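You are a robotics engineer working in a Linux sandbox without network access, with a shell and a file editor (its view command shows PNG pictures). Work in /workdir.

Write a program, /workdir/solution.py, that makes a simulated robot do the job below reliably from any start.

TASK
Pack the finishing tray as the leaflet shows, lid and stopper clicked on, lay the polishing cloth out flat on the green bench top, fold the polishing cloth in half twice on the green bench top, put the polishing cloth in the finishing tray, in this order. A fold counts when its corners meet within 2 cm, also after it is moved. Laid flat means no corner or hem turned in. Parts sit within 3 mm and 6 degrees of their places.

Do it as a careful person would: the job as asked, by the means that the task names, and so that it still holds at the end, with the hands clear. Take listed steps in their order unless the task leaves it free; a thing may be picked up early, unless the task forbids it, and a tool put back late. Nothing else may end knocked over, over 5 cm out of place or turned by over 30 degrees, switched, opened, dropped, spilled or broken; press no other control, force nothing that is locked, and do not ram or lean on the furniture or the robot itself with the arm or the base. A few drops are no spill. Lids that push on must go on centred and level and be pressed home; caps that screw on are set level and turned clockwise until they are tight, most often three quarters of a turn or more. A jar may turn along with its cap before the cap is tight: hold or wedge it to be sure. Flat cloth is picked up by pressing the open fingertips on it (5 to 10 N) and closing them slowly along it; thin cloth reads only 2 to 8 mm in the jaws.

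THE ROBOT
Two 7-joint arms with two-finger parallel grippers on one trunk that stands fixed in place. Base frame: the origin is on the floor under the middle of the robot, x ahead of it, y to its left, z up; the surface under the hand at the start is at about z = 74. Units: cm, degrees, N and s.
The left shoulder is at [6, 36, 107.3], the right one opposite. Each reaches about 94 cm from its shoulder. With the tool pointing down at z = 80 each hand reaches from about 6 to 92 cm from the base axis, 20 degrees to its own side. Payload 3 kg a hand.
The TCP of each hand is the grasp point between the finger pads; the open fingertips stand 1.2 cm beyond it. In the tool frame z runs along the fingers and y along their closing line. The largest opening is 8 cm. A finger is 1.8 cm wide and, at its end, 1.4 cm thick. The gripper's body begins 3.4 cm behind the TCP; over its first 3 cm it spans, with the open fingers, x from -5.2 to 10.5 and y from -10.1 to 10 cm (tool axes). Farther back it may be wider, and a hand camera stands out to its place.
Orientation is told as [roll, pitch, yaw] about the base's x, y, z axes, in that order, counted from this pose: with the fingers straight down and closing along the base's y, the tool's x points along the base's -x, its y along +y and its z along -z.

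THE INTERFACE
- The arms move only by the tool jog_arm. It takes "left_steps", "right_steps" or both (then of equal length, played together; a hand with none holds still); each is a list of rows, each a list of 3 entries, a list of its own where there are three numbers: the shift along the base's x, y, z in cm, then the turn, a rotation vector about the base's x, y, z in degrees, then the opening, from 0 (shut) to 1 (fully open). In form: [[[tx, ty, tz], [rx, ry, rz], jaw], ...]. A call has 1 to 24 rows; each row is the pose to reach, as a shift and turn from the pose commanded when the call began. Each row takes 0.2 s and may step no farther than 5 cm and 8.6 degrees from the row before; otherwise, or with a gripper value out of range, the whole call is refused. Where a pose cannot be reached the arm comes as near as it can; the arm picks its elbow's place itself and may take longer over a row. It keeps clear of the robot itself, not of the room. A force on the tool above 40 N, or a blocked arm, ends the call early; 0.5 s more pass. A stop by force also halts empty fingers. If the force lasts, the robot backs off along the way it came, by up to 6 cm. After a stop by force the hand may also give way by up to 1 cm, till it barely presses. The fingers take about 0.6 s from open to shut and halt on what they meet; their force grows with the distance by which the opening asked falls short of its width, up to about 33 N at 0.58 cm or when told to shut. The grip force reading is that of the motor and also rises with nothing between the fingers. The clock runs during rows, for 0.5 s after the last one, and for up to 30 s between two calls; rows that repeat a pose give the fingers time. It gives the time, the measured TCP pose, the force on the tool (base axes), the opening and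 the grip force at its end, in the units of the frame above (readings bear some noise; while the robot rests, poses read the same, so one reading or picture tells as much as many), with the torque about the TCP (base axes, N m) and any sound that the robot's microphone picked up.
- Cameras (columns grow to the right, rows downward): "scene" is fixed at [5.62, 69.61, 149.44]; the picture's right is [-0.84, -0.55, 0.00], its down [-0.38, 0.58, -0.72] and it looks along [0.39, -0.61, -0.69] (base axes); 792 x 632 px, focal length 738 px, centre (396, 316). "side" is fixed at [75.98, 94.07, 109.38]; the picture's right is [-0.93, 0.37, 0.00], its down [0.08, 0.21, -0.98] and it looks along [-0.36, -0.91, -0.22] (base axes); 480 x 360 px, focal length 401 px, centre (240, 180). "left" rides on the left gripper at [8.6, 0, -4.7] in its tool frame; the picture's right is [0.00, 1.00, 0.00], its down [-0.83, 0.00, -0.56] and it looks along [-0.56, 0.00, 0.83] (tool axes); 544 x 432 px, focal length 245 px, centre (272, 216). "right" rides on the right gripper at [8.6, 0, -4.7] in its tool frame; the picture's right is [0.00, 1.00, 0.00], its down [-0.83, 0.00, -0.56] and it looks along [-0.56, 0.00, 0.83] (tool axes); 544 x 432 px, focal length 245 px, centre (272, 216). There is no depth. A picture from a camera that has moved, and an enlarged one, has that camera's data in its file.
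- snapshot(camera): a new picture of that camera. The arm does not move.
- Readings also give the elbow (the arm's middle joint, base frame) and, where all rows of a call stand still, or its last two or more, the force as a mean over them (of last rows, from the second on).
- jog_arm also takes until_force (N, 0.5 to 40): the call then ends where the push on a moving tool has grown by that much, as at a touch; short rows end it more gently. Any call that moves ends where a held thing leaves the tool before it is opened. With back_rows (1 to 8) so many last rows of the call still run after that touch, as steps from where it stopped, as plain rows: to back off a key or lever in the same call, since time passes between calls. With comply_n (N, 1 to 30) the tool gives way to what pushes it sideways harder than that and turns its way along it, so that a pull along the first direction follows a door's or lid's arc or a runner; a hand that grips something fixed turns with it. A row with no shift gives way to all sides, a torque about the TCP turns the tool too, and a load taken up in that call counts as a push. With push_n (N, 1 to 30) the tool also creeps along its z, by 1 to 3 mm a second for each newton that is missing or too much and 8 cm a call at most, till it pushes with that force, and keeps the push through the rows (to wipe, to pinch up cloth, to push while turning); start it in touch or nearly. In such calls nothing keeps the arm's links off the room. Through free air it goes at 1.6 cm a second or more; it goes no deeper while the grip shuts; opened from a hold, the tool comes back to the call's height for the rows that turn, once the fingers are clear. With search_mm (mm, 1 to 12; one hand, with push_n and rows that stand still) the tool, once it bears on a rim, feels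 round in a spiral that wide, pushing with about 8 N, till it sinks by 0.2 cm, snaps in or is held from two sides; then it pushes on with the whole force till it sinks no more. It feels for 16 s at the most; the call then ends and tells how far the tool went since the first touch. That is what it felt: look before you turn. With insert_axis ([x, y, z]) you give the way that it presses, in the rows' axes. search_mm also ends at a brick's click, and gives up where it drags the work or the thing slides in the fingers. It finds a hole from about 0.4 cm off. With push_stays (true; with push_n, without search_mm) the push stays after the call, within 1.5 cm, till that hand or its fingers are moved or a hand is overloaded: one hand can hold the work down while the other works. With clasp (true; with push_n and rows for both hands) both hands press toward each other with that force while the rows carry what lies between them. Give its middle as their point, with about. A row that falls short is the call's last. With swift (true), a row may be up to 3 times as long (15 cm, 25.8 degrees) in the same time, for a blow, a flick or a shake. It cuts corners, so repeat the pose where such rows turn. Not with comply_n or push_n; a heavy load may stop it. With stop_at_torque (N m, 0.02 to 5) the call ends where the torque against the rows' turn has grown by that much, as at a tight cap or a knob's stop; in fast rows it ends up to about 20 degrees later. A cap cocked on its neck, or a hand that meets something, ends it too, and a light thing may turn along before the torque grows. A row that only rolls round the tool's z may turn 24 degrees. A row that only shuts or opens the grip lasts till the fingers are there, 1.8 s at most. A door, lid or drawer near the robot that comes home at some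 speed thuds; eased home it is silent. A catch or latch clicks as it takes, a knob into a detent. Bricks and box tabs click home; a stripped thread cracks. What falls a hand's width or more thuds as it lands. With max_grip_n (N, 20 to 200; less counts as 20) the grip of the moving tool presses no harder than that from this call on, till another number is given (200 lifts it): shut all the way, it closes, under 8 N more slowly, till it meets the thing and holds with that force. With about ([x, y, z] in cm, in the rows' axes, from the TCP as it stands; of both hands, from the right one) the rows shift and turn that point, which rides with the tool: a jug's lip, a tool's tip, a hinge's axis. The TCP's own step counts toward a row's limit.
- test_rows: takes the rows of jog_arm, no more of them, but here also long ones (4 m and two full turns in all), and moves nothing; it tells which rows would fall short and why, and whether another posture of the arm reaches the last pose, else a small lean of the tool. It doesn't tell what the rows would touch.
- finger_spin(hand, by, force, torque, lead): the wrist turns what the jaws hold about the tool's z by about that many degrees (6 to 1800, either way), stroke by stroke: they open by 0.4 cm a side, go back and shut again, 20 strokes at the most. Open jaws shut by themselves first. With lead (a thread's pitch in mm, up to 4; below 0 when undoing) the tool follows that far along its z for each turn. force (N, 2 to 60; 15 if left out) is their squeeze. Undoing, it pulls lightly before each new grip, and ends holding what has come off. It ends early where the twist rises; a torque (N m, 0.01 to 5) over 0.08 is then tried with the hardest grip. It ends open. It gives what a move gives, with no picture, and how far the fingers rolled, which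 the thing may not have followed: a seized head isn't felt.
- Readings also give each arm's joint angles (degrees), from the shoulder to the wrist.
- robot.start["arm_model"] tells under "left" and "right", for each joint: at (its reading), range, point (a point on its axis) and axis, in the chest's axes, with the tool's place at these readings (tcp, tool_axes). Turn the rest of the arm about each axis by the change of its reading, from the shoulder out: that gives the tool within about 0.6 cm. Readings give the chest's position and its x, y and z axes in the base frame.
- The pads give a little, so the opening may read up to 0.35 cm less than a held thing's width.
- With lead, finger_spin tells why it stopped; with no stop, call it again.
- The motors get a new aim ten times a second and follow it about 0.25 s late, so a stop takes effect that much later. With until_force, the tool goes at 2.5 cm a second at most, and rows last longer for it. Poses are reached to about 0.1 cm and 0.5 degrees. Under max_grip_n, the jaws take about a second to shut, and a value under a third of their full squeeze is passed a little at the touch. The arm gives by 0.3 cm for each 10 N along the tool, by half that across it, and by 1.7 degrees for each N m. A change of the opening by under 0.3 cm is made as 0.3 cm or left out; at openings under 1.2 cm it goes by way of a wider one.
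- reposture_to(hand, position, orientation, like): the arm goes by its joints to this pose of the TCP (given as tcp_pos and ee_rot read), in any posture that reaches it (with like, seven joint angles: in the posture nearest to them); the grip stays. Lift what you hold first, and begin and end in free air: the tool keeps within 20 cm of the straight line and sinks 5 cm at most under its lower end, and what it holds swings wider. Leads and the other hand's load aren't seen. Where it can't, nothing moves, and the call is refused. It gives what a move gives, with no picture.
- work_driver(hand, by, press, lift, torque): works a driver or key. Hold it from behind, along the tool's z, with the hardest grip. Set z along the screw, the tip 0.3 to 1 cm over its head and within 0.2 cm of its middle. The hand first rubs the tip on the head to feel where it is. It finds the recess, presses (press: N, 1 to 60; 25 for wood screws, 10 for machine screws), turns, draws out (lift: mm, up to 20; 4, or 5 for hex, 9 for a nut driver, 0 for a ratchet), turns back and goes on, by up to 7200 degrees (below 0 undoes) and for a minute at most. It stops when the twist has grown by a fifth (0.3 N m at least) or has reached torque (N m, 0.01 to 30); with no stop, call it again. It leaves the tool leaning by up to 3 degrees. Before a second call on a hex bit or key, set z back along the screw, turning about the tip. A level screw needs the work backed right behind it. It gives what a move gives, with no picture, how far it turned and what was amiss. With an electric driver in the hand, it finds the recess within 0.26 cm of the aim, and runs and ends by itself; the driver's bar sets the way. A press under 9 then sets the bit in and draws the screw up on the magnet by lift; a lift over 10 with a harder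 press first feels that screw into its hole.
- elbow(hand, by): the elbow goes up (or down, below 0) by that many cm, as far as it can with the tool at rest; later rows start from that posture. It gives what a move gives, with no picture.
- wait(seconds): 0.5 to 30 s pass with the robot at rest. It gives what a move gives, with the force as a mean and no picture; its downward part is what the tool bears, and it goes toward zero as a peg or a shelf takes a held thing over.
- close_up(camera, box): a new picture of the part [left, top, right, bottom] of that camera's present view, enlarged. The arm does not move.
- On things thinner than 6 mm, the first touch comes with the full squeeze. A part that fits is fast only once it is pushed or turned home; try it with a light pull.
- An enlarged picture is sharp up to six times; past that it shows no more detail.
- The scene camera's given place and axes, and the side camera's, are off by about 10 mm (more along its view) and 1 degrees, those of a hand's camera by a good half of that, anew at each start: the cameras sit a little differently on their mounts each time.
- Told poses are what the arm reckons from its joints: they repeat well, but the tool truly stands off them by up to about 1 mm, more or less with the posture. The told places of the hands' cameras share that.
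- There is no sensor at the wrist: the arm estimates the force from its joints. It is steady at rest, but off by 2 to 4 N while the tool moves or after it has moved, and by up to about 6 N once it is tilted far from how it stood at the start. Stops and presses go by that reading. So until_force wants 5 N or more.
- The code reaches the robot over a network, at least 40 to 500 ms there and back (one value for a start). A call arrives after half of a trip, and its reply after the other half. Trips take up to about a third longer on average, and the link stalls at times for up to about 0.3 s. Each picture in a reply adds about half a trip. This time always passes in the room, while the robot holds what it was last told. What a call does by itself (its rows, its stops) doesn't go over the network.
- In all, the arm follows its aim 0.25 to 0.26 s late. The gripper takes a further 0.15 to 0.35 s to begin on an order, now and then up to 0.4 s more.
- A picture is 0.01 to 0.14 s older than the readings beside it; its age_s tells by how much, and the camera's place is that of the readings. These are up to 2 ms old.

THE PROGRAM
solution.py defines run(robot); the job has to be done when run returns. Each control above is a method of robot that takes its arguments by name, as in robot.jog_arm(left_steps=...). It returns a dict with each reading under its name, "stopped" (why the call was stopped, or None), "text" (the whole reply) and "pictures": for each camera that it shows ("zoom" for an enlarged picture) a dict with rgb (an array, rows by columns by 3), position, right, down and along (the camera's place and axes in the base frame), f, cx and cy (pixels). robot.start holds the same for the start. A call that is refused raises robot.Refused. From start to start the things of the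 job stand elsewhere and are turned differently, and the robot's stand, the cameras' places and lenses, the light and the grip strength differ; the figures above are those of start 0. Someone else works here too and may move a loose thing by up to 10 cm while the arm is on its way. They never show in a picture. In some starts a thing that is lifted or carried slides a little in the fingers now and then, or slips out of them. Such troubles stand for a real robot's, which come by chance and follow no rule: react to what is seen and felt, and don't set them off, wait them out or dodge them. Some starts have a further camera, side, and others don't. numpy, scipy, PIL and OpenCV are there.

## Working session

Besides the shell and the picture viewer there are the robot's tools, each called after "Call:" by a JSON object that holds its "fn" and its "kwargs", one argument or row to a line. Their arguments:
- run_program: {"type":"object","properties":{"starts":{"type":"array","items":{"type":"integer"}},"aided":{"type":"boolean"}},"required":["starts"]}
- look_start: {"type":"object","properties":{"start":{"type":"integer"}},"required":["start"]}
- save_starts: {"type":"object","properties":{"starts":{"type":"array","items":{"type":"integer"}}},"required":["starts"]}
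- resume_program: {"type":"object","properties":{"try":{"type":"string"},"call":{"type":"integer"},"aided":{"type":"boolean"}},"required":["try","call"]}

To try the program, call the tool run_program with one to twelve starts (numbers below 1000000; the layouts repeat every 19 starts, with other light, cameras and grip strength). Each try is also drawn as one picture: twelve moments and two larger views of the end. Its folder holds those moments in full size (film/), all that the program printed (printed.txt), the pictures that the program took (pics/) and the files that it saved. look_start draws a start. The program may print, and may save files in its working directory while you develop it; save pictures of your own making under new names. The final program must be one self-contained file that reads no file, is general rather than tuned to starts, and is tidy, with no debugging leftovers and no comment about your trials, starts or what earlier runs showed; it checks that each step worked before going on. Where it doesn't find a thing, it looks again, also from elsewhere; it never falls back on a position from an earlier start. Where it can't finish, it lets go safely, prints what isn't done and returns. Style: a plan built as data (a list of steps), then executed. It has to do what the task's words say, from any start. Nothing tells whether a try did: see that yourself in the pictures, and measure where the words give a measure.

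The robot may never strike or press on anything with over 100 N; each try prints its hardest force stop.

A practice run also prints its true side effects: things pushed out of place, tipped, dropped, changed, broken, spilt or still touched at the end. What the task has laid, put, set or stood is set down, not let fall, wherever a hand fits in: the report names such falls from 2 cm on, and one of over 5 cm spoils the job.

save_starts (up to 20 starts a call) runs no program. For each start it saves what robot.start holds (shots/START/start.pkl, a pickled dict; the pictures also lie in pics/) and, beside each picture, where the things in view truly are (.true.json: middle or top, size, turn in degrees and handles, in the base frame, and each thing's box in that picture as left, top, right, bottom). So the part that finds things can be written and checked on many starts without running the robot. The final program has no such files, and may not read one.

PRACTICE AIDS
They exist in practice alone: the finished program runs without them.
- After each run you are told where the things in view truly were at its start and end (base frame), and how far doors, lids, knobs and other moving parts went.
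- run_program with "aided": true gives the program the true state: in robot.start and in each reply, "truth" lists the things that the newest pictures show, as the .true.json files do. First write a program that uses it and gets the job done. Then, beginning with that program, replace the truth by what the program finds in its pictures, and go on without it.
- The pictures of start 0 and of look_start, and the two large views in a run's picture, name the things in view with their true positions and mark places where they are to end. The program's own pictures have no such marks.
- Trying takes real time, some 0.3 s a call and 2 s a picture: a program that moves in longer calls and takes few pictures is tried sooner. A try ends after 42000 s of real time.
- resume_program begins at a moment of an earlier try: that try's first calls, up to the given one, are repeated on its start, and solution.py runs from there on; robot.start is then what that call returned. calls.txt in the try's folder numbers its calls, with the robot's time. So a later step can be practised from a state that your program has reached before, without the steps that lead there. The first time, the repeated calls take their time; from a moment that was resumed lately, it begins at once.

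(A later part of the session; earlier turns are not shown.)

Call:
{"fn": "run_program", "kwargs": {
  "starts": [2005,2006,2007,2008,2009,2010,2011,2012,2013,2014]
}}

```text
start 2005: the program ran to its end; ended at 1163 s after 537 calls; force stops 0; side effects: none; picture: runs/198_start2005/film.png
truly, at the start (base frame, cm): wax tin middle [36.2, 40.7, 76.0], turned 96.0 degrees; teak oil bottle middle [27.4, 34.9, 78.1], turned 171.0 degrees; cork rubbing block middle [33.9, 2.5, 75.8], turned 162.0 degrees; wax tin lid middle [37.2, 13.6, 74.6], turned -70.0 degrees; bottle stopper middle [27.2, 15.5, 75.2], turned 50.0 degrees; polishing cloth middle [64.7, 24.9, 76.0], its own corners [[59.7, 30.5, 74.1], [53.0, 23.3, 74.5], [71.5, 25.0, 74.1], [72.9, 33.8, 74.1]], 25% lying open; green bench top top [53.5, -5.0, 74.0], turned -90.0 degrees; finishing tray top [38.5, -38.0, 74.6], turned -90.0 degrees; leaflet middle [72.4, -13.3, 87.3], turned -92.0 degrees; finishing tray middle [42.0, -38.0, 75.4], turned -90.0 degrees
truly, at the end (base frame, cm): wax tin middle [53.3, -30.5, 77.2], turned 51.0 degrees; teak oil bottle middle [53.2, -38.3, 79.3], turned 128.0 degrees; cork rubbing block middle [53.2, -45.8, 77.0], turned -90.0 degrees; wax tin lid middle [53.3, -30.5, 79.0], turned -97.0 degrees; bottle stopper middle [53.2, -38.3, 83.4], turned 2.0 degrees; polishing cloth middle [38.8, -37.1, 74.8], its own corners [[31.4, -29.0, 74.8], [31.3, -29.4, 74.7], [31.3, -29.3, 75.1], [31.5, -28.6, 74.9]], 27% lying open; green bench top top [53.5, -5.0, 74.0], turned -90.0 degrees; finishing tray top [38.5, -38.0, 74.6], turned -90.0 degrees; finishing tray middle [42.0, -38.0, 75.4], turned -90.0 degrees; leaflet middle [72.4,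 -13.3, 87.3], turned -92.0 degrees; double groove rail middle [51.0, -70.5, 75.1], turned 0.0 degrees; double groove rail middle [44.0, -70.5, 75.1], turned 0.0 degrees; single groove rail middle [37.0, -70.5, 75.1], turned 0.0 degrees
The job is done.

start 2006: the program ran to its end; ended at 1301 s after 542 calls; force stops 1, the hardest at 61 N; side effects: none; picture: runs/198_start2006/film.png
truly, at the start (base frame, cm): wax tin middle [35.5, 15.5, 76.0], turned 169.0 degrees; teak oil bottle middle [33.8, 34.9, 78.1], turned 60.0 degrees; cork rubbing block middle [34.9, 26.1, 75.8], turned -53.0 degrees; wax tin lid middle [35.6, -1.7, 74.6], turned 20.0 degrees; bottle stopper middle [24.4, 19.5, 75.2], turned -44.0 degrees; polishing cloth middle [60.5, 25.8, 76.0], its own corners [[54.6, 34.0, 74.1], [47.8, 25.2, 75.2], [70.7, 24.0, 74.1], [64.3, 33.4, 74.1]], 25% lying open; green bench top top [48.5, -5.0, 74.0], turned -90.0 degrees; finishing tray top [33.5, -38.0, 74.6], turned -90.0 degrees; leaflet middle [64.7, -12.7, 87.3], turned -93.0 degrees; finishing tray middle [37.0, -38.0, 75.4], turned -90.0 degrees
truly, at the end (base frame, cm): wax tin middle [48.2, -30.5, 77.2], turned 129.0 degrees; teak oil bottle middle [48.3, -38.4, 79.3], turned -89.0 degrees; cork rubbing block middle [48.2, -45.6, 77.0], turned -90.0 degrees; wax tin lid middle [48.2, -30.5, 79.0], turned -19.0 degrees; bottle stopper middle [48.3, -38.4, 83.4], turned -96.0 degrees; polishing cloth middle [33.9, -37.1, 74.9], its own corners [[26.3, -29.2, 74.8], [26.2, -28.9, 74.9], [26.1, -28.9, 75.0], [26.1, -29.1, 74.7]], 26% lying open; green bench top top [48.5, -5.0, 74.0], turned -90.0 degrees; finishing tray top [33.5, -38.0, 74.6], turned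 -90.0 degrees; finishing tray middle [37.0, -38.0, 75.4], turned -90.0 degrees; water bottle middle [36.0, 92.5, 105.4], turned 0.0 degrees; leaflet middle [64.7, -12.7, 87.3], turned -93.0 degrees; double groove rail middle [46.0, -70.5, 75.1], turned 0.0 degrees; double groove rail middle [39.0, -70.5, 75.1], turned 0.0 degrees; single groove rail middle [32.0, -70.5, 75.1], turned 0.0 degrees; box of wood screws middle [19.0, 92.5, 97.4], turned 0.0 degrees
The job is done.

start 2007: the program ran to its end; ended at 2993 s after 1243 calls; force stops 1, the hardest at 46 N; side effects: none; picture: runs/198_start2007/film.png
truly, at the start (base frame, cm): wax tin middle [32.9, -5.3, 76.0], turned 95.0 degrees; teak oil bottle middle [32.7, 13.3, 78.1], turned -168.0 degrees; cork rubbing block middle [24.9, 10.2, 75.8], turned -106.0 degrees; wax tin lid middle [21.8, -0.5, 74.6], turned -54.0 degrees; bottle stopper middle [25.7, 18.1, 75.2], turned 164.0 degrees; polishing cloth middle [59.1, 15.1, 75.9], its own corners [[54.6, 22.0, 74.1], [48.0, 15.9, 74.6], [68.3, 10.0, 74.1], [66.8, 23.0, 74.1]], 24% lying open; green bench top top [48.5, -15.0, 74.0], turned -90.0 degrees; finishing tray top [33.5, -48.0, 74.6], turned -90.0 degrees; leaflet middle [67.1, -21.7, 87.3], turned -91.0 degrees; finishing tray middle [37.0, -48.0, 75.4], turned -90.0 degrees
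truly, at the end (base frame, cm): wax tin middle [48.1, -41.2, 77.2], turned 78.0 degrees; teak oil bottle middle [48.0, -49.1, 79.3], turned 150.0 degrees; cork rubbing block middle [47.9, -56.3, 77.0], turned -91.0 degrees; wax tin lid middle [48.1, -41.2, 79.0], turned -99.0 degrees; bottle stopper middle [48.0, -49.1, 83.4], turned 112.0 degrees; polishing cloth middle [33.6, -47.8, 74.9], its own corners [[26.3, -39.3, 75.7], [26.7, -39.4, 74.7], [26.4, -39.3, 74.7], [26.4, -39.2, 74.8]], 26% lying open; green bench top top [48.5, -15.0, 74.0], turned -90.0 degrees; finishing tray top [33.4, -48.2, 74.6], turned -92.0 degrees; water bottle middle [36.0, 82.5, 105.4], turned 0.0 degrees; finishing tray middle [36.9, -48.3, 75.4], turned -92.0 degrees; leaflet middle [66.7, -24.4, 87.3], turned -89.0 degrees; double groove rail middle [46.0, -80.5, 75.1], turned 0.0 degrees; double groove rail middle [39.0, -80.5, 75.1], turned 0.0 degrees; single groove rail middle [32.0, -80.5, 75.1], turned 0.0 degrees
Could not put the cloth in the tray: the cloth does not lie smoothly in the tray's bay
The job is done.

start 2008: the program ran to its end; ended at 1077 s after 516 calls; force stops 0; side effects: none; picture: runs/198_start2008/film.png
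truly, at the start (base frame, cm): wax tin middle [53.4, 26.7, 76.0], turned -42.0 degrees; teak oil bottle middle [34.5, 27.0, 78.1], turned 100.0 degrees; cork rubbing block middle [52.6, 1.8, 75.8], turned -19.0 degrees; wax tin lid middle [48.2, -11.5, 74.6], turned -151.0 degrees; bottle stopper middle [43.3, -2.0, 75.2], turned -146.0 degrees; polishing cloth middle [74.9, 14.7, 76.0], its own corners [[69.1, 24.8, 74.3], [64.1, 15.5, 74.1], [82.9, 13.3, 74.1], [81.3, 21.9, 74.1]], 25% lying open; green bench top top [63.5, -15.0, 74.0], turned -90.0 degrees; finishing tray top [48.5, -48.0, 74.6], turned -90.0 degrees; leaflet middle [81.3, -20.0, 87.3], turned -93.0 degrees; finishing tray middle [52.0, -48.0, 75.4], turned -90.0 degrees
truly, at the end (base frame, cm): wax tin middle [63.3, -40.9, 77.2], turned -62.0 degrees; teak oil bottle middle [63.0, -48.8, 79.3], turned 53.0 degrees; cork rubbing block middle [62.9, -56.2, 77.0], turned 89.0 degrees; wax tin lid middle [63.3, -40.9, 79.0], turned -167.0 degrees; bottle stopper middle [63.0, -48.8, 83.4], turned -179.0 degrees; polishing cloth middle [48.7, -47.7, 74.9], its own corners [[40.6, -40.0, 74.8], [41.0, -39.8, 74.9], [40.9, -39.7, 75.0], [41.3, -40.0, 75.1]], 26% lying open; green bench top top [63.5, -15.0, 74.0], turned -90.0 degrees; finishing tray top [48.4, -48.2, 74.6], turned -91.0 degrees; finishing tray middle [51.9, -48.3, 75.4], turned -91.0 degrees; leaflet middle [81.3, -20.0, 87.3], turned -93.0 degrees; double groove rail middle [61.0, -80.5, 75.1], turned 0.0 degrees; double groove rail middle [54.0, -80.5, 75.1], turned 0.0 degrees; single groove rail middle [47.0, -80.5, 75.1], turned 0.0 degrees
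The job is done.

start 2009: the program ran to its end; ended at 732 s after 340 calls; force stops 0; side effects: none; picture: runs/198_start2009/film.png
truly, at the start (base frame, cm): wax tin middle [45.1, 26.6, 76.0], turned 66.0 degrees; teak oil bottle middle [44.7, 0.8, 78.1], turned -115.0 degrees; cork rubbing block middle [47.2, 14.4, 75.8], turned -6.0 degrees; wax tin lid middle [64.7, 3.3, 74.6], turned -106.0 degrees; bottle stopper middle [54.8, 17.4, 75.2], turned 38.0 degrees; polishing cloth middle [71.0, 27.2, 76.1], its own corners [[65.1, 31.7, 74.1], [60.6, 22.1, 74.1], [81.2, 25.7, 74.3], [74.6, 36.9, 74.1]], 23% lying open; green bench top top [68.5, -10.0, 74.0], turned -90.0 degrees; finishing tray top [53.5, -43.0, 74.6], turned -90.0 degrees; finishing tray middle [57.0, -43.0, 75.4], turned -90.0 degrees; leaflet middle [87.3, -27.1, 87.3], turned -92.0 degrees
truly, at the end (base frame, cm): wax tin middle [68.3, -35.5, 77.2], turned 29.0 degrees; teak oil bottle middle [68.3, -43.2, 79.3], turned -149.0 degrees; cork rubbing block middle [68.2, -50.6, 77.0], turned 90.0 degrees; wax tin lid middle [68.3, -35.5, 79.0], turned -130.0 degrees; bottle stopper middle [68.3, -43.2, 83.4], turned 0.0 degrees; polishing cloth middle [53.6, -42.2, 74.9], its own corners [[45.8, -34.0, 74.8], [45.9, -34.0, 74.7], [46.2, -33.7, 74.9], [46.0, -34.0, 74.9]], 26% lying open; green bench top top [68.5, -10.0, 74.0], turned -90.0 degrees; finishing tray top [53.5, -43.0, 74.6], turned -90.0 degrees; finishing tray middle [57.0, -43.0, 75.4], turned -90.0 degrees; leaflet middle [87.3, -27.1, 87.3], turned -92.0 degrees; box of wood screws middle [39.0, 87.5, 97.4], turned 0.0 degrees; water bottle middle [56.0, 87.5, 105.4], turned 0.0 degrees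; double groove rail middle [66.0, -75.5, 75.1], turned 0.0 degrees; double groove rail middle [59.0, -75.5, 75.1], turned 0.0 degrees; single groove rail middle [52.0, -75.5, 75.1], turned 0.0 degrees
The job is done.

start 2010: the program ran to its end; ended at 998 s after 442 calls; force stops 0; side effects: none; picture: runs/198_start2010/film.png
truly, at the start (base frame, cm): wax tin middle [41.6, 39.0, 76.0], turned -139.0 degrees; teak oil bottle middle [50.1, -4.0, 78.1], turned -3.0 degrees; cork rubbing block middle [50.7, 36.7, 75.8], turned 67.0 degrees; wax tin lid middle [47.2, 26.5, 74.6], turned -29.0 degrees; bottle stopper middle [36.8, 14.9, 75.2], turned 166.0 degrees; polishing cloth middle [74.2, 30.5, 76.1], its own corners [[69.4, 34.1, 74.1], [64.6, 24.9, 74.9], [81.4, 27.8, 74.8], [79.1, 40.5, 74.1]], 20% lying open; green bench top top [63.5, -5.0, 74.0], turned -90.0 degrees; finishing tray top [48.5, -38.0, 74.6], turned -90.0 degrees; leaflet middle [80.2, -9.9, 87.3], turned -91.0 degrees; finishing tray middle [52.0, -38.0, 75.4], turned -90.0 degrees
truly, at the end (base frame, cm): wax tin middle [63.2, -30.4, 77.2], turned -155.0 degrees; teak oil bottle middle [63.1, -38.3, 79.3], turned -29.0 degrees; cork rubbing block middle [63.2, -45.7, 77.0], turned -90.0 degrees; wax tin lid middle [63.2, -30.4, 79.0], turned -136.0 degrees; bottle stopper middle [63.1, -38.3, 83.4], turned 128.0 degrees; polishing cloth middle [48.8, -37.2, 74.9], its own corners [[41.1, -29.3, 74.7], [41.0, -29.5, 74.7], [41.0, -29.0, 75.2], [41.2, -29.2, 74.8]], 27% lying open; green bench top top [63.5, -5.0, 74.0], turned -90.0 degrees; finishing tray top [48.5, -38.0, 74.6], turned -90.0 degrees; finishing tray middle [52.0, -38.0, 75.4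], turned -90.0 degrees; water bottle middle [51.0, 92.5, 105.4], turned 0.0 degrees; box of wood screws middle [34.0, 92.5, 97.4], turned 0.0 degrees; leaflet middle [80.2, -9.9, 87.3], turned -91.0 degrees; double groove rail middle [61.0, -70.5, 75.1], turned 0.0 degrees; wood stain tin middle [18.0, 92.5, 100.7], turned 0.0 degrees; double groove rail middle [54.0, -70.5, 75.1], turned 0.0 degrees; single groove rail middle [47.0, -70.5, 75.1], turned 0.0 degrees
Could not pack the cork rubbing block: the cork rubbing block left the fingers
Could not fold the cloth in half: the crease could not be pinched up
The job is done.

start 2011: the program ran to its end; ended at 989 s after 446 calls; force stops 0; side effects: none; picture: runs/198_start2011/film.png
truly, at the start (base frame, cm): wax tin middle [41.6, 20.6, 76.0], turned 119.0 degrees; teak oil bottle middle [51.8, 2.2, 78.1], turned -103.0 degrees; cork rubbing block middle [45.7, -1.2, 75.8], turned -177.0 degrees; wax tin lid middle [29.9, 21.5, 74.6], turned -63.0 degrees; bottle stopper middle [39.3, 5.8, 75.2], turned -41.0 degrees; polishing cloth middle [68.3, 22.1, 76.0], its own corners [[62.3, 25.0, 74.1], [61.0, 17.2, 76.3], [74.5, 25.9, 74.1], [72.0, 32.5, 74.1]], 24% lying open; green bench top top [58.5, -10.0, 74.0], turned -90.0 degrees; finishing tray top [43.5, -43.0, 74.6], turned -90.0 degrees; leaflet middle [75.5, -19.2, 87.3], turned -94.0 degrees; finishing tray middle [47.0, -43.0, 75.4], turned -90.0 degrees
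truly, at the end (base frame, cm): wax tin middle [58.2, -35.6, 77.2], turned 81.0 degrees; teak oil bottle middle [58.1, -43.3, 79.3], turned -133.0 degrees; cork rubbing block middle [58.1, -50.8, 77.0], turned -91.0 degrees; wax tin lid middle [58.2, -35.6, 79.0], turned -110.0 degrees; bottle stopper middle [58.1, -43.3, 83.4], turned -51.0 degrees; polishing cloth middle [44.0, -42.3, 74.9], its own corners [[36.4, -34.0, 75.3], [36.5, -34.1, 75.2], [36.0, -34.4, 75.0], [36.0, -34.2, 74.7]], 27% lying open; green bench top top [58.5, -10.0, 74.0], turned -90.0 degrees; finishing tray top [43.5, -43.0, 74.6], turned -90.0 degrees; finishing tray middle [47.0, -43.0, 75.4], turned -90.0 degrees; leaflet middle [75.5, -19.2, 87.3], turned -94.0 degrees; double groove rail middle [56.0, -75.5, 75.1], turned 0.0 degrees; double groove rail middle [49.0, -75.5, 75.1], turned 0.0 degrees; single groove rail middle [42.0, -75.5, 75.1], turned 0.0 degrees
The job is done.

start 2012: the program ran to its end; ended at 2163 s after 929 calls; force stops 0; side effects: none; picture: runs/198_start2012/film.png
truly, at the start (base frame, cm): wax tin middle [44.6, 35.7, 76.0], turned 35.0 degrees; teak oil bottle middle [60.7, 37.8, 78.1], turned 99.0 degrees; cork rubbing block middle [47.9, 26.5, 75.8], turned 11.0 degrees; wax tin lid middle [53.1, 13.9, 74.6], turned 95.0 degrees; bottle stopper middle [37.4, 9.3, 75.2], turned 148.0 degrees; polishing cloth middle [74.0, 25.0, 75.9], its own corners [[66.6, 28.8, 74.1], [64.3, 19.3, 75.0], [84.4, 27.8, 74.1], [78.8, 35.4, 74.1]], 25% lying open; green bench top top [63.5, -5.0, 74.0], turned -90.0 degrees; finishing tray top [48.5, -38.0, 74.6], turned -90.0 degrees
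truly, at the end (base frame, cm): wax tin middle [63.3, -30.5, 77.2], turned 8.0 degrees; teak oil bottle middle [63.1, -38.2, 79.3], turned 89.0 degrees; cork rubbing block middle [63.1, -45.7, 77.0], turned 90.0 degrees; wax tin lid middle [63.3, -30.5, 79.0], turned 44.0 degrees; bottle stopper middle [63.1, -38.2, 83.4], turned 113.0 degrees; polishing cloth middle [48.9, -37.3, 74.9], its own corners [[40.7, -29.3, 74.8], [41.0, -29.4, 74.9], [41.4, -29.8, 74.7], [41.3, -29.5, 74.8]], 27% lying open; green bench top top [63.5, -5.0, 74.0], turned -90.0 degrees; finishing tray top [48.5, -38.0, 74.6], turned -90.0 degrees; finishing tray middle [52.0, -38.0, 75.4], turned -90.0 degrees; water bottle middle [51.0, 92.5, 105.4], turned 0.0 degrees; box of wood screws middle [34.0, 92.5, 97.4], turned 0.0 degrees; leaflet middle [82.3, -11.3, 87.3], turned -89.0 degrees; double groove rail middle [61.0, -70.5, 75.1], turned 0.0 degrees; wood stain tin middle [18.0, 92.5, 100.7], turned 0.0 degrees; double groove rail middle [54.0, -70.5, 75.1], turned 0.0 degrees; single groove rail middle [47.0, -70.5, 75.1], turned 0.0 degrees
Could not pack the wax tin lid: the wax tin lid left the fingers
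Could not fold the cloth in half again: the crease could not be pinched up
Could not fold the cloth in half again: the crease could not be pinched up
The job is done.

start 2013: the program ran to its end; ended at 1302 s after 563 calls; force stops 0; side effects: none; picture: runs/198_start2013/film.png
truly, at the start (base frame, cm): wax tin middle [35.2, 33.2, 76.0], turned -132.0 degrees; teak oil bottle middle [52.9, 20.8, 78.1], turned -36.0 degrees; cork rubbing block middle [50.2, 5.0, 75.8], turned -119.0 degrees; wax tin lid middle [40.8, 14.3, 74.6], turned 51.0 degrees; bottle stopper middle [51.6, 11.6, 75.2], turned -159.0 degrees; polishing cloth middle [73.1, 21.0, 75.9], its own corners [[66.5, 30.3, 74.1], [64.2, 19.9, 76.0], [82.4, 20.8, 74.1], [76.5, 29.2, 74.1]], 24% lying open; green bench top top [63.5, -10.0, 74.0], turned -90.0 degrees; finishing tray top [48.5, -43.0, 74.6], turned -90.0 degrees; leaflet middle [80.8, -18.9, 87.3], turned -86.0 degrees; finishing tray middle [52.0, -43.0, 75.4], turned -90.0 degrees
truly, at the end (base frame, cm): wax tin middle [63.3, -35.6, 77.2], turned -149.0 degrees; teak oil bottle middle [63.2, -43.3, 79.3], turned -66.0 degrees; cork rubbing block middle [63.2, -50.7, 77.0], turned -90.0 degrees; wax tin lid middle [63.3, -35.6, 79.0], turned 45.0 degrees; bottle stopper middle [63.2, -43.3, 83.4], turned 136.0 degrees; polishing cloth middle [49.4, -42.1, 74.9], its own corners [[42.0, -33.6, 74.8], [42.0, -33.7, 74.9], [42.1, -33.6, 74.9], [42.0, -33.8, 74.7]], 26% lying open; green bench top top [63.5, -10.0, 74.0], turned -90.0 degrees; finishing tray top [48.5, -43.0, 74.6], turned -90.0 degrees; finishing tray middle [52.0, -43.0, 75.4], turned -90.0 degrees; water bottle middle [51.0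, 87.5, 105.4], turned 0.0 degrees; box of wood screws middle [34.0, 87.5, 97.4], turned 0.0 degrees; leaflet middle [80.8, -18.9, 87.3], turned -86.0 degrees; wood stain tin middle [18.0, 87.5, 100.7], turned 0.0 degrees; double groove rail middle [61.0, -75.5, 75.1], turned 0.0 degrees; double groove rail middle [54.0, -75.5, 75.1], turned 0.0 degrees; single groove rail middle [47.0, -75.5, 75.1], turned 0.0 degrees
Could not fold the cloth in half again: the crease could not be pinched up
The job is done.

start 2014: the program ran to its end; ended at 1624 s after 774 calls; force stops 1, the hardest at 58 N; side effects: none; picture: runs/198_start2014/film.png
truly, at the start (base frame, cm): wax tin middle [37.1, 35.8, 76.0], turned -122.0 degrees; teak oil bottle middle [62.5, 32.5, 78.1], turned 125.0 degrees; cork rubbing block middle [49.5, 9.6, 75.8], turned -16.0 degrees; wax tin lid middle [39.0, 20.8, 74.6], turned 173.0 degrees; bottle stopper middle [46.8, 15.8, 75.2], turned 102.0 degrees; polishing cloth middle [69.9, 19.3, 75.8], its own corners [[64.9, 27.5, 74.2], [57.7, 20.6, 74.1], [79.7, 15.6, 74.1], [72.0, 25.3, 74.1]], 27% lying open; green bench top top [58.5, -10.0, 74.0], turned -90.0 degrees; finishing tray top [43.5, -43.0, 74.6], turned -90.0 degrees; leaflet middle [74.0, -16.7, 87.3], turned -91.0 degrees; finishing tray middle [47.0, -43.0, 75.4], turned -90.0 degrees
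truly, at the end (base frame, cm): wax tin middle [58.1, -35.4, 77.2], turned -168.0 degrees; teak oil bottle middle [58.3, -43.4, 79.3], turned 142.0 degrees; cork rubbing block middle [58.2, -50.6, 77.0], turned -90.0 degrees; wax tin lid middle [58.1, -35.4, 79.0], turned 153.0 degrees; bottle stopper middle [58.3, -43.4, 83.4], turned 0.0 degrees; polishing cloth middle [43.3, -42.6, 74.9], its own corners [[35.0, -35.1, 74.8], [35.4, -35.2, 75.5], [35.2, -35.6, 74.7], [35.5, -35.1, 74.8]], 26% lying open; green bench top top [58.5, -10.0, 74.0], turned -90.0 degrees; finishing tray top [43.5, -43.0, 74.6], turned -90.0 degrees; finishing tray middle [47.0, -43.0, 75.4], turned -90.0 degrees; lid middle [46.0, 87.5, 115.8], turned 0.0 degrees; water bottle middle [46.0, 87.5, 105.4], turned 0.0 degrees; box of wood screws middle [29.0, 87.5, 97.4], turned 0.0 degrees; leaflet middle [74.0, -16.7, 87.3], turned -91.0 degrees; double groove rail middle [56.0, -75.5, 75.1], turned 0.0 degrees; double groove rail middle [49.0, -75.5, 75.1], turned 0.0 degrees; single groove rail middle [42.0, -75.5, 75.1], turned 0.0 degrees
Could not pack the teak oil bottle: the teak oil bottle left the fingers
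Could not pack the cork rubbing block: the cork rubbing block left the fingers
The job is done.
```

```bash
cd /workdir && cmp final_a.py solution.py && echo same && wc -l solution.py && ls -d */ | head -50 && ls -d runs/198* tries/198* 2>/dev/null; find . -maxdepth 2 -name '198_*' | sort
```

```text
same
2453 solution.py
__pycache__/
exp/
pics/
runs/
shots/
src/
src_old1/
src_old10/
src_old11/
src_old12/
src_old13/
src_old2/
src_old3/
src_old4/
src_old5/
src_old6/
src_old7/
src_old8/
src_old9/
start0/
v/
runs/198_start2005
runs/198_start2006
runs/198_start2007
runs/198_start2008
runs/198_start2009
runs/198_start2010
runs/198_start2011
runs/198_start2012
runs/198_start2013
runs/198_start2014
./runs/198_start2005
./runs/198_start2006
./runs/198_start2007
./runs/198_start2008
./runs/198_start2009
./runs/198_start2010
./runs/198_start2011
./runs/198_start2012
./runs/198_start2013
./runs/198_start2014
```

```bash
cd /workdir && sed -n 1,420p solution.py
```

```text
"""Pack the finishing tray, then spread, fold and stow the polishing cloth.

Everything is found in the pictures of the two hand cameras. Lengths are in cm and angles in degrees, in the base frame.
"""

from dataclasses import dataclass, replace
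from functools import partial
from itertools import combinations, cycle, product
from typing import Callable

import numpy as np
import cv2
from scipy import ndimage, optimize
from scipy.spatial import KDTree
from scipy.spatial.transform import Rotation

HANDS = ("left", "right")
SIDE = {"left": 1.0, "right": -1.0}
OTHER = {"left": "right", "right": "left"}
SHOULDER = {"left": np.array([6.0, 36.0, 107.3]), "right": np.array([6.0, -36.0, 107.3])}
BENCH_Z = 74.0
BENCH_TINT = np.array([0.82, 1.0, 0.87])
TIP = 1.2
FULL_OPEN = 8.0
TOOL_DOWN = np.diag([-1.0, 1.0, -1.0])
CAMERA_IN_TOOL = np.array([8.6, 0.0, -4.7])
CAMERA_AXES = np.array([[0.0, -0.827, -0.562], [1.0, 0.0, 0.0], [0.0, -0.562, 0.827]])
AHEAD, LEFTWARD, UP = np.eye(3)


class Trouble(Exception):
    """A step could not be carried out."""


def unit(v):
    v = np.asarray(v, float)
    return v / max(np.linalg.norm(v), 1e-9)


def at(xy, z):
    return np.array([xy[0], xy[1], z], float)


def heading(deg):
    return np.array([np.cos(np.radians(deg)), np.sin(np.radians(deg))])


def bearing(v):
    return np.degrees(np.arctan2(v[1], v[0]))


def across(v):
    """The level vector turned a quarter turn to the left."""
    return np.stack([-v[..., 1], v[..., 0]], -1)


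def wrap(deg, period=360.0):
    return (deg + period / 2) % period - period / 2


def turn(axis, deg):
    return Rotation.from_rotvec(unit(axis) * np.radians(deg)).as_matrix()


def angle_between(first, second):
    return np.degrees(Rotation.from_matrix(second @ first.T).magnitude())


def tool(yaw=0.0, pitch=0.0, roll=0.0):
    """Tool axes; a positive pitch swings the fingers toward the camera's side."""
    return Rotation.from_euler("xyz", [roll, pitch, yaw], degrees=True).as_matrix() @ TOOL_DOWN


def tip_height(axes):
    """How far the TCP stands above the fingers' lowest edge."""
    return TIP * abs(axes[2, 2]) + 0.9 * abs(axes[2, 0])


# ---------------------------------------------------------------- cameras

class View:
    """A picture together with the place and axes of the camera that took it."""

    def __init__(self, picture, correction=None, gain=None):
        self.rgb = np.clip(picture["rgb"] * (1.0 if gain is None else gain), 0, 255).astype(np.uint8)
        self.f = float(picture["f"])
        self.centre = np.array([picture["cx"], picture["cy"]], float) - 0.5
        self.told_pos = np.array(picture["position"], float)
        told = np.column_stack([picture["right"], picture["down"], picture["along"]])
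        self.told_axes = Rotation.from_matrix(told).as_matrix()
        self.correct(np.zeros(6) if correction is None else correction)

    def correct(self, correction):
        self.pos = self.told_pos + self.told_axes @ correction[:3]
        self.axes = self.told_axes @ Rotation.from_rotvec(np.radians(correction[3:6])).as_matrix()

    def project(self, points):
        local = (np.asarray(points, float) - self.pos) @ self.axes
        return self.centre + self.f * local[..., :2] / np.maximum(local[..., 2:], 1e-3)

    def rays(self, pixels):
        flat = (np.asarray(pixels, float) - self.centre) / self.f
        return np.concatenate([flat, np.ones(flat.shape[:-1] + (1,))], -1) @ self.axes.T

    def on_plane(self, pixels, z):
        rays = self.rays(pixels)
        return self.pos + rays * ((z - self.pos[2]) / np.minimum(rays[..., 2:], -1e-3))

    def sample(self, image, points, border=0):
        px = np.clip(self.project(points), -1e4, 1e4).astype(np.float32)
        flat = px.reshape(-1, px.shape[-2], 2)
        out = cv2.remap(image, flat[..., 0], flat[..., 1], cv2.INTER_LINEAR,
                        borderMode=cv2.BORDER_CONSTANT, borderValue=border)
        return out.reshape(px.shape[:-1] + image.shape[2:])


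class Grid:
    """A level raster over the bench: rows run along the base's x, columns along its y."""

    def __init__(self, low, high, cell):
        self.low, self.cell = np.array(low, float), cell
        self.shape = tuple(np.ceil((np.array(high) - self.low) / cell).astype(int) + 1)

    def points(self, z):
        return self.world(np.moveaxis(np.indices(self.shape), 0, -1), z)

    def world(self, cells, z=None):
        xy = self.low + self.cell * np.asarray(cells, float)
        return xy if z is None else np.concatenate([xy, np.full(xy.shape[:-1] + (1,), z)], -1)

    def cells(self, xy):
        return (np.asarray(xy, float)[..., :2] - self.low) / self.cell


# ---------------------------------------------------------------- arms

NEAREST, FARTHEST = 22.3, 69.0
LONGEST_ROW = 4.9


def stretch(hand, position, axes):
    """How far the wrist would stand from the shoulder."""
    arm = position - 20.7 * axes[:, 2] - SHOULDER[hand]
    along = arm @ axes[:, 2]
    return np.hypot(np.linalg.norm(arm - along * axes[:, 2]) - 8.8, along)


def yaw_of(hand, axes):
    """The tool's yaw, counted the way round that this hand's last joint can take."""
    return wrap(bearing(axes[:, 1]) - 90 + 50 * SIDE[hand]) - 50 * SIDE[hand]


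def twist(hand, position, axes):
    """The last joint's turn from the arm's plane; positive toward its nearer stop."""
    return SIDE[hand] * (yaw_of(hand, axes) - bearing(position - SHOULDER[hand]))


def between(hand, first, last, share):
    """Tool axes on the way from first to last, turning the way round that the last joint can take."""
    yaws = yaw_of(hand, first), yaw_of(hand, last)
    leans = turn(UP, -yaws[0]) @ first, turn(UP, -yaws[1]) @ last
    change = Rotation.from_matrix(leans[1] @ leans[0].T).as_rotvec()
    return turn(UP, yaws[0] + share * (yaws[1] - yaws[0])) @ Rotation.from_rotvec(share * change).as_matrix() @ leans[0]


def reachable(hand, position, axes):
    """Whether the hand can take this pose and rise straight up from it."""
    nearest = min(stretch(hand, position + UP * rise, axes) for rise in (0, 6, 12, 18))
    return (nearest > NEAREST + 0.5 and stretch(hand, position, axes) < FARTHEST
            and -185 < twist(hand, position, axes) < 108)


def keep_off(hand, position, axes):
    """The position, moved away from the shoulder if the elbow could not fold that far."""
    while stretch(hand, position, axes) < NEAREST:
        position = position + 0.2 * unit(at(position - 20.7 * axes[:, 2] - SHOULDER[hand], 0))
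    return position


class Rig:
    """The two arms and their cameras, driven by poses in the base frame."""

    def __init__(self, robot):
        self.robot = robot
        self.state = dict(robot.start)
        self.jaw = {h: min(1.0, self.width(h) / FULL_OPEN) for h in HANDS}
        pictures = robot.start["pictures"] or {h: robot.snapshot(camera=h)["pictures"][h] for h in HANDS}
        self.lens = {h: (pictures[h]["f"], np.array([pictures[h]["cx"], pictures[h]["cy"]])) for h in HANDS}
        self.correction = {}
        self.gain = {}
        self.heard = ""

    def call(self, name, **arguments):
        reply = getattr(self.robot, name)(**arguments)
        if "left_tcp_pos" in reply:
            self.state = reply
        self.heard += str(reply.get("heard") or "")
        return reply

    def pos(self, hand):
        return np.array(self.state[hand + "_tcp_pos"], float)

    def axes(self, hand):
        roll, pitch, yaw = self.state[hand + "_ee_rot"]
        return tool(yaw, pitch, roll)

    def width(self, hand):
        return self.state[hand + "_grip_width"]

    def force(self, hand):
        return np.array(self.state[hand + "_wrist_force"], float)

    def rows(self, paths, step, swing):
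        """Rows for {hand: [(position, axes, opening), ...]}; None keeps a part of the pose."""
        now = {h: (self.pos(h), self.axes(h), self.jaw[h]) for h in paths}
        origin = dict(now)
        rows = {h: [] for h in paths}
        for leg in zip(*paths.values()):
            goal = {h: tuple(old if new is None else new for old, new in zip(now[h], pose))
                    for h, pose in zip(paths, leg)}
            spin = {h: Rotation.from_matrix(goal[h][1] @ now[h][1].T).as_rotvec() for h in paths}
            count = max(max(np.linalg.norm(goal[h][0] - now[h][0]) / step,
                            np.degrees(np.linalg.norm(spin[h])) / swing) for h in paths)
            count = max(1, int(np.ceil(count - 1e-6)))
            for h in paths:
                for share in np.arange(1, count + 1) / count:
                    axes = Rotation.from_rotvec(share * spin[h]).as_matrix() @ now[h][1]
                    before = (rows[h] or [origin[h]])[-1][0]
                    shift = keep_off(h, now[h][0] + share * (goal[h][0] - now[h][0]), axes) - before
                    rows[h].append((before + unit(shift) * min(np.linalg.norm(shift), LONGEST_ROW), axes,
                                    now[h][2] + share * (goal[h][2] - now[h][2])))
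            now = goal
        return origin, rows

    def follow(self, paths, step=4.0, swing=8.0, **options):
        """Move the hands together through their waypoints; ends early where a call is stopped."""
        origin, rows = self.rows(paths, step, swing)
        total = len(next(iter(rows.values())))
        size = int(np.ceil(total / np.ceil(total / 24)))
        for first in range(0, total, size):
            steps = {}
            for h in paths:
                chunk = rows[h][first:first + size]
                steps[h + "_steps"] = [
                    [(p - origin[h][0]).tolist(),
                     Rotation.from_matrix(axes @ origin[h][1].T).as_rotvec(degrees=True).tolist(),
                     float(np.clip(jaw, 0, 1))] for p, axes, jaw in chunk]
                origin[h] = chunk[-1]
                self.jaw[h] = chunk[-1][2]
            reply = self.call("jog_arm", **steps, **options)
            if reply["stopped"]:
                break
        return reply

    def move(self, hand, position=None, axes=None, jaw=None, **options):
        return self.follow({hand: [(position, axes, jaw)]}, **options)

    def repose(self, hand, position, axes):
        """Go by the joints to a pose in free air, with the elbow up; whether the arm could."""
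        orientation = Rotation.from_matrix(axes @ TOOL_DOWN).as_euler("xyz", degrees=True)
        usual = [-SIDE[hand] * bearing(position - SHOULDER[hand]), 0, 0, 120, 0, 60, twist(hand, position, axes)]
        try:
            self.call("reposture_to", hand=hand, position=position.tolist(), orientation=orientation.tolist(),
                      like=[float(angle) for angle in usual])
        except self.robot.Refused:
            return False
        return True

    def unwind(self):
        """With the hands high up, turn back a shoulder that has rolled over."""
        for h in HANDS:
            if abs(self.state[h + "_joint angles"][2]) > 45:
                self.repose(h, self.pos(h), self.axes(h))

    def raise_elbows(self):
        """Bring back an elbow that has swung in toward the other arm."""
        for h in HANDS:
            wrist = self.pos(h) - 20.7 * self.axes(h)[:, 2] - SHOULDER[h]
            if SIDE[h] * (self.state[h + "_elbow"] - SHOULDER[h])[:2] @ across(unit(wrist[:2])) < -6:
                self.call("elbow", hand=h, by=20)

    def look(self, camera):
        picture = self.call("snapshot", camera=camera)["pictures"][camera]
        return View(picture, self.correction.get(camera), self.gain.get(camera))

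    def close_look(self, hand, point, radius):
        """An enlarged picture, from the hand's camera, of what lies round this point."""
        local = ((point - self.pos(hand)) @ self.axes(hand) - CAMERA_IN_TOOL) @ CAMERA_AXES
        focal, centre = self.lens[hand]
        half = min(focal * radius / local[2] / centre[1], 1.0) * centre
        middle = np.clip(centre + focal * local[:2] / local[2], half, 2 * centre - half)
        box = [int(round(edge)) for edge in (*(middle - half), *(middle + half))]
        picture = self.call("close_up", camera=hand, box=box)["pictures"]["zoom"]
        return View(picture, self.correction.get(hand), self.gain.get(hand))


# ---------------------------------------------------------------- colours and calibration

def hsv(rgb, blur=0.8):
    """Hue in degrees, saturation and value from 0 to 1."""
    smooth = cv2.GaussianBlur(rgb.astype(np.float32) / 255, (0, 0), blur)
    return np.moveaxis(cv2.cvtColor(smooth, cv2.COLOR_RGB2HSV), -1, 0)


def is_bench(rgb):
    hue, sat, val = hsv(rgb, 2.0)
    return (hue > 75) & (hue < 190) & (sat > 0.1) & (val > 0.08)


def white_balance(views):
    """Channel gains that give the bench top its own green."""
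    seen = np.median(np.concatenate([v.rgb[is_bench(v.rgb)] for v in views]), 0)
    return BENCH_TINT * seen[1] / seen


def colours(view):
    """Masks of the colours that the things of the job have."""
    hue, sat, val = hsv(view.rgb)
    green = (hue > 85) & (hue < 185) & (sat > 0.11) & (val > 0.05)
    level = np.median(val[green]) if green.mean() > 0.05 else 0.6 * np.median(val)
    hue = wrap(hue)
    return {
        "green": green,
        "yellow": (hue > 39) & (hue < 66) & (sat > 0.4),
        "red": (hue > -20) & (hue < 11) & (sat > 0.42),
        "brown": (hue > 8) & (hue < 27) & (sat > 0.45) & (val < 1.5 * level),
        "tan": (hue > 22) & (hue < 41) & (sat > 0.33) & (sat < 0.72),
        "black": (sat < np.where(green, 0.2, 0.33)) & (val < np.where(green, 0.6, 0.85) * level),
        "white": ~green & (sat < 0.22) & (val > 0.95 * level),
    }


def bench_texture(view, grid):
    """The bench's speckle as seen from straight above, and where it is in view."""
    points = grid.points(BENCH_Z)
    seen = cv2.erode(is_bench(view.rgb).astype(np.uint8), np.ones((5, 5), np.uint8))
    seen = view.sample(seen, points) > 0
    grey = np.log(view.sample(view.rgb[..., :2].astype(np.float32).mean(-1), points) + 8)
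    weight = seen.astype(np.float32)
    coarse = cv2.GaussianBlur(grey * weight, (0, 0), 8) / (cv2.GaussianBlur(weight, (0, 0), 8) + 1e-4)
    return cv2.GaussianBlur((grey - coarse) * weight, (0, 0), 1.2), seen


def peak(score):
    """The best place in a score image, to a fraction of a cell."""
    r, c = np.unravel_index(np.argmax(score), score.shape)
    if not (0 < r < score.shape[0] - 1 and 0 < c < score.shape[1] - 1):
        return None
    lines = (score[r - 1:r + 2, c], score[r, c - 1:c + 2])
    return np.array([r, c]) + [0.5 * (a - z) / min(a - 2 * m + z, -1e-9) for a, m, z in lines]


def speckle_matches(views, grid, reach, half=24):
    """Pixel pairs (view, pixel, view, pixel) that show the same spot of the bench."""
    maps = [bench_texture(v, grid) for v in views]
    whole = [cv2.erode(seen.astype(np.uint8), np.ones((2 * half + 1,) * 2, np.uint8)) > 0 for _, seen in maps]
    wide = half + int(reach / grid.cell)
    matches = []
    for i in range(len(views)):
        for j in range(i):
            for r in range(wide, grid.shape[0] - wide, 28):
                for c in range(wide, grid.shape[1] - wide, 28):
                    if not (whole[i][r, c] and whole[j][r, c]):
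                        continue
                    score = cv2.matchTemplate(maps[j][0][r - wide:r + wide + 1, c - wide:c + wide + 1],
                                              maps[i][0][r - half:r + half + 1, c - half:c + half + 1],
                                              cv2.TM_CCOEFF_NORMED)
                    best = peak(score) if score.max() > 0.45 else None
                    if best is not None:
                        spots = grid.world([[r, c], np.array([r, c]) + best - (wide - half)], BENCH_Z)
                        matches.append((i, views[i].project(spots[0]), j, views[j].project(spots[1])))
    return matches


def fit_mount(views, centre):
    """The camera's offset on its mount that makes the views agree, the misfit and the match count."""
    grid = Grid(np.array(centre[:2]) - 20, np.array(centre[:2]) + 20, 0.1)
    correction = np.zeros(6)
    for reach, tolerance in ((3.5, 0.3), (1.0, 0.06), (0.5, 0.04)):
        matches = speckle_matches(views, grid, reach)
        if len(matches) < 20:
            return correction, np.inf, len(matches)
        first, a, second, b = (np.array(column) for column in zip(*matches))

        def misfit(trial):
            gaps = np.zeros((len(matches), 2))
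            for k, view in enumerate(views):
                view.correct(trial)
                gaps[first == k] += view.on_plane(a[first == k], BENCH_Z)[:, :2]
                gaps[second == k] -= view.on_plane(b[second == k], BENCH_Z)[:, :2]
            return np.concatenate([gaps.ravel(), 0.05 * trial])

        correction = optimize.least_squares(misfit, correction, loss="cauchy", f_scale=tolerance).x
        error = np.median(np.abs(misfit(correction)))
    return correction, error, len(matches)


# ---------------------------------------------------------------- the kit's parts

def ring(radius, z, centre=(0.0, 0.0)):
    angles = np.linspace(0, 2 * np.pi, 48, endpoint=False)
    return np.column_stack([centre[0] + radius * np.cos(angles), centre[1] + radius * np.sin(angles),
                            np.full(48, float(z))])


def frame(length, width, z, centre=(0.0, 0.0)):
    return np.array([[centre[0] + a * length / 2, centre[1] + b * width / 2, z]
                     for a, b in ((1, 1), (-1, 1), (-1, -1), (1, -1))], float)


def solid(*loops):
    return np.concatenate(loops)


def drum(radius, low, high):
    return solid(ring(radius, low), ring(radius, high))


@dataclass(frozen=True, eq=False)
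class Part:
```

```bash
cd /workdir && ls runs/198_start2007 && ls runs/198_start2007/film && cat runs/198_start2007/printed.txt | tail -30 && head -20 runs/198_start2007/calls.txt && for s in 2006 2007 2014; do echo == $s; grep -n -i -E 'stop|force' runs/198_start$s/calls.txt | cut -c1-260 | head -20; done
```

```text
calls.txt
film
film.png
pics
printed.txt
solution.py
00_0s.png
01_73s.png
02_152s.png
03_262s.png
04_418s.png
05_664s.png
06_1023s.png
07_1264s.png
08_1559s.png
09_1919s.png
10_2490s.png
11_2993s.png
Could not put the cloth in the tray: the cloth does not lie smoothly in the tray's bay
The job is done.
1 1.5 s jog_arm
2 1.8 s snapshot
3 2.3 s snapshot
4 4.7 s jog_arm
5 5.0 s snapshot
6 5.5 s snapshot
7 21.2 s jog_arm
8 21.5 s snapshot
9 22.0 s snapshot
10 24.1 s jog_arm
11 24.4 s snapshot
12 25.0 s snapshot
13 27.7 s jog_arm
14 28.0 s snapshot
15 28.5 s snapshot
16 32.3 s jog_arm
17 32.6 s snapshot
18 33.1 s snapshot
19 36.2 s jog_arm
20 36.5 s snapshot
== 2006
== 2007
== 2014
```

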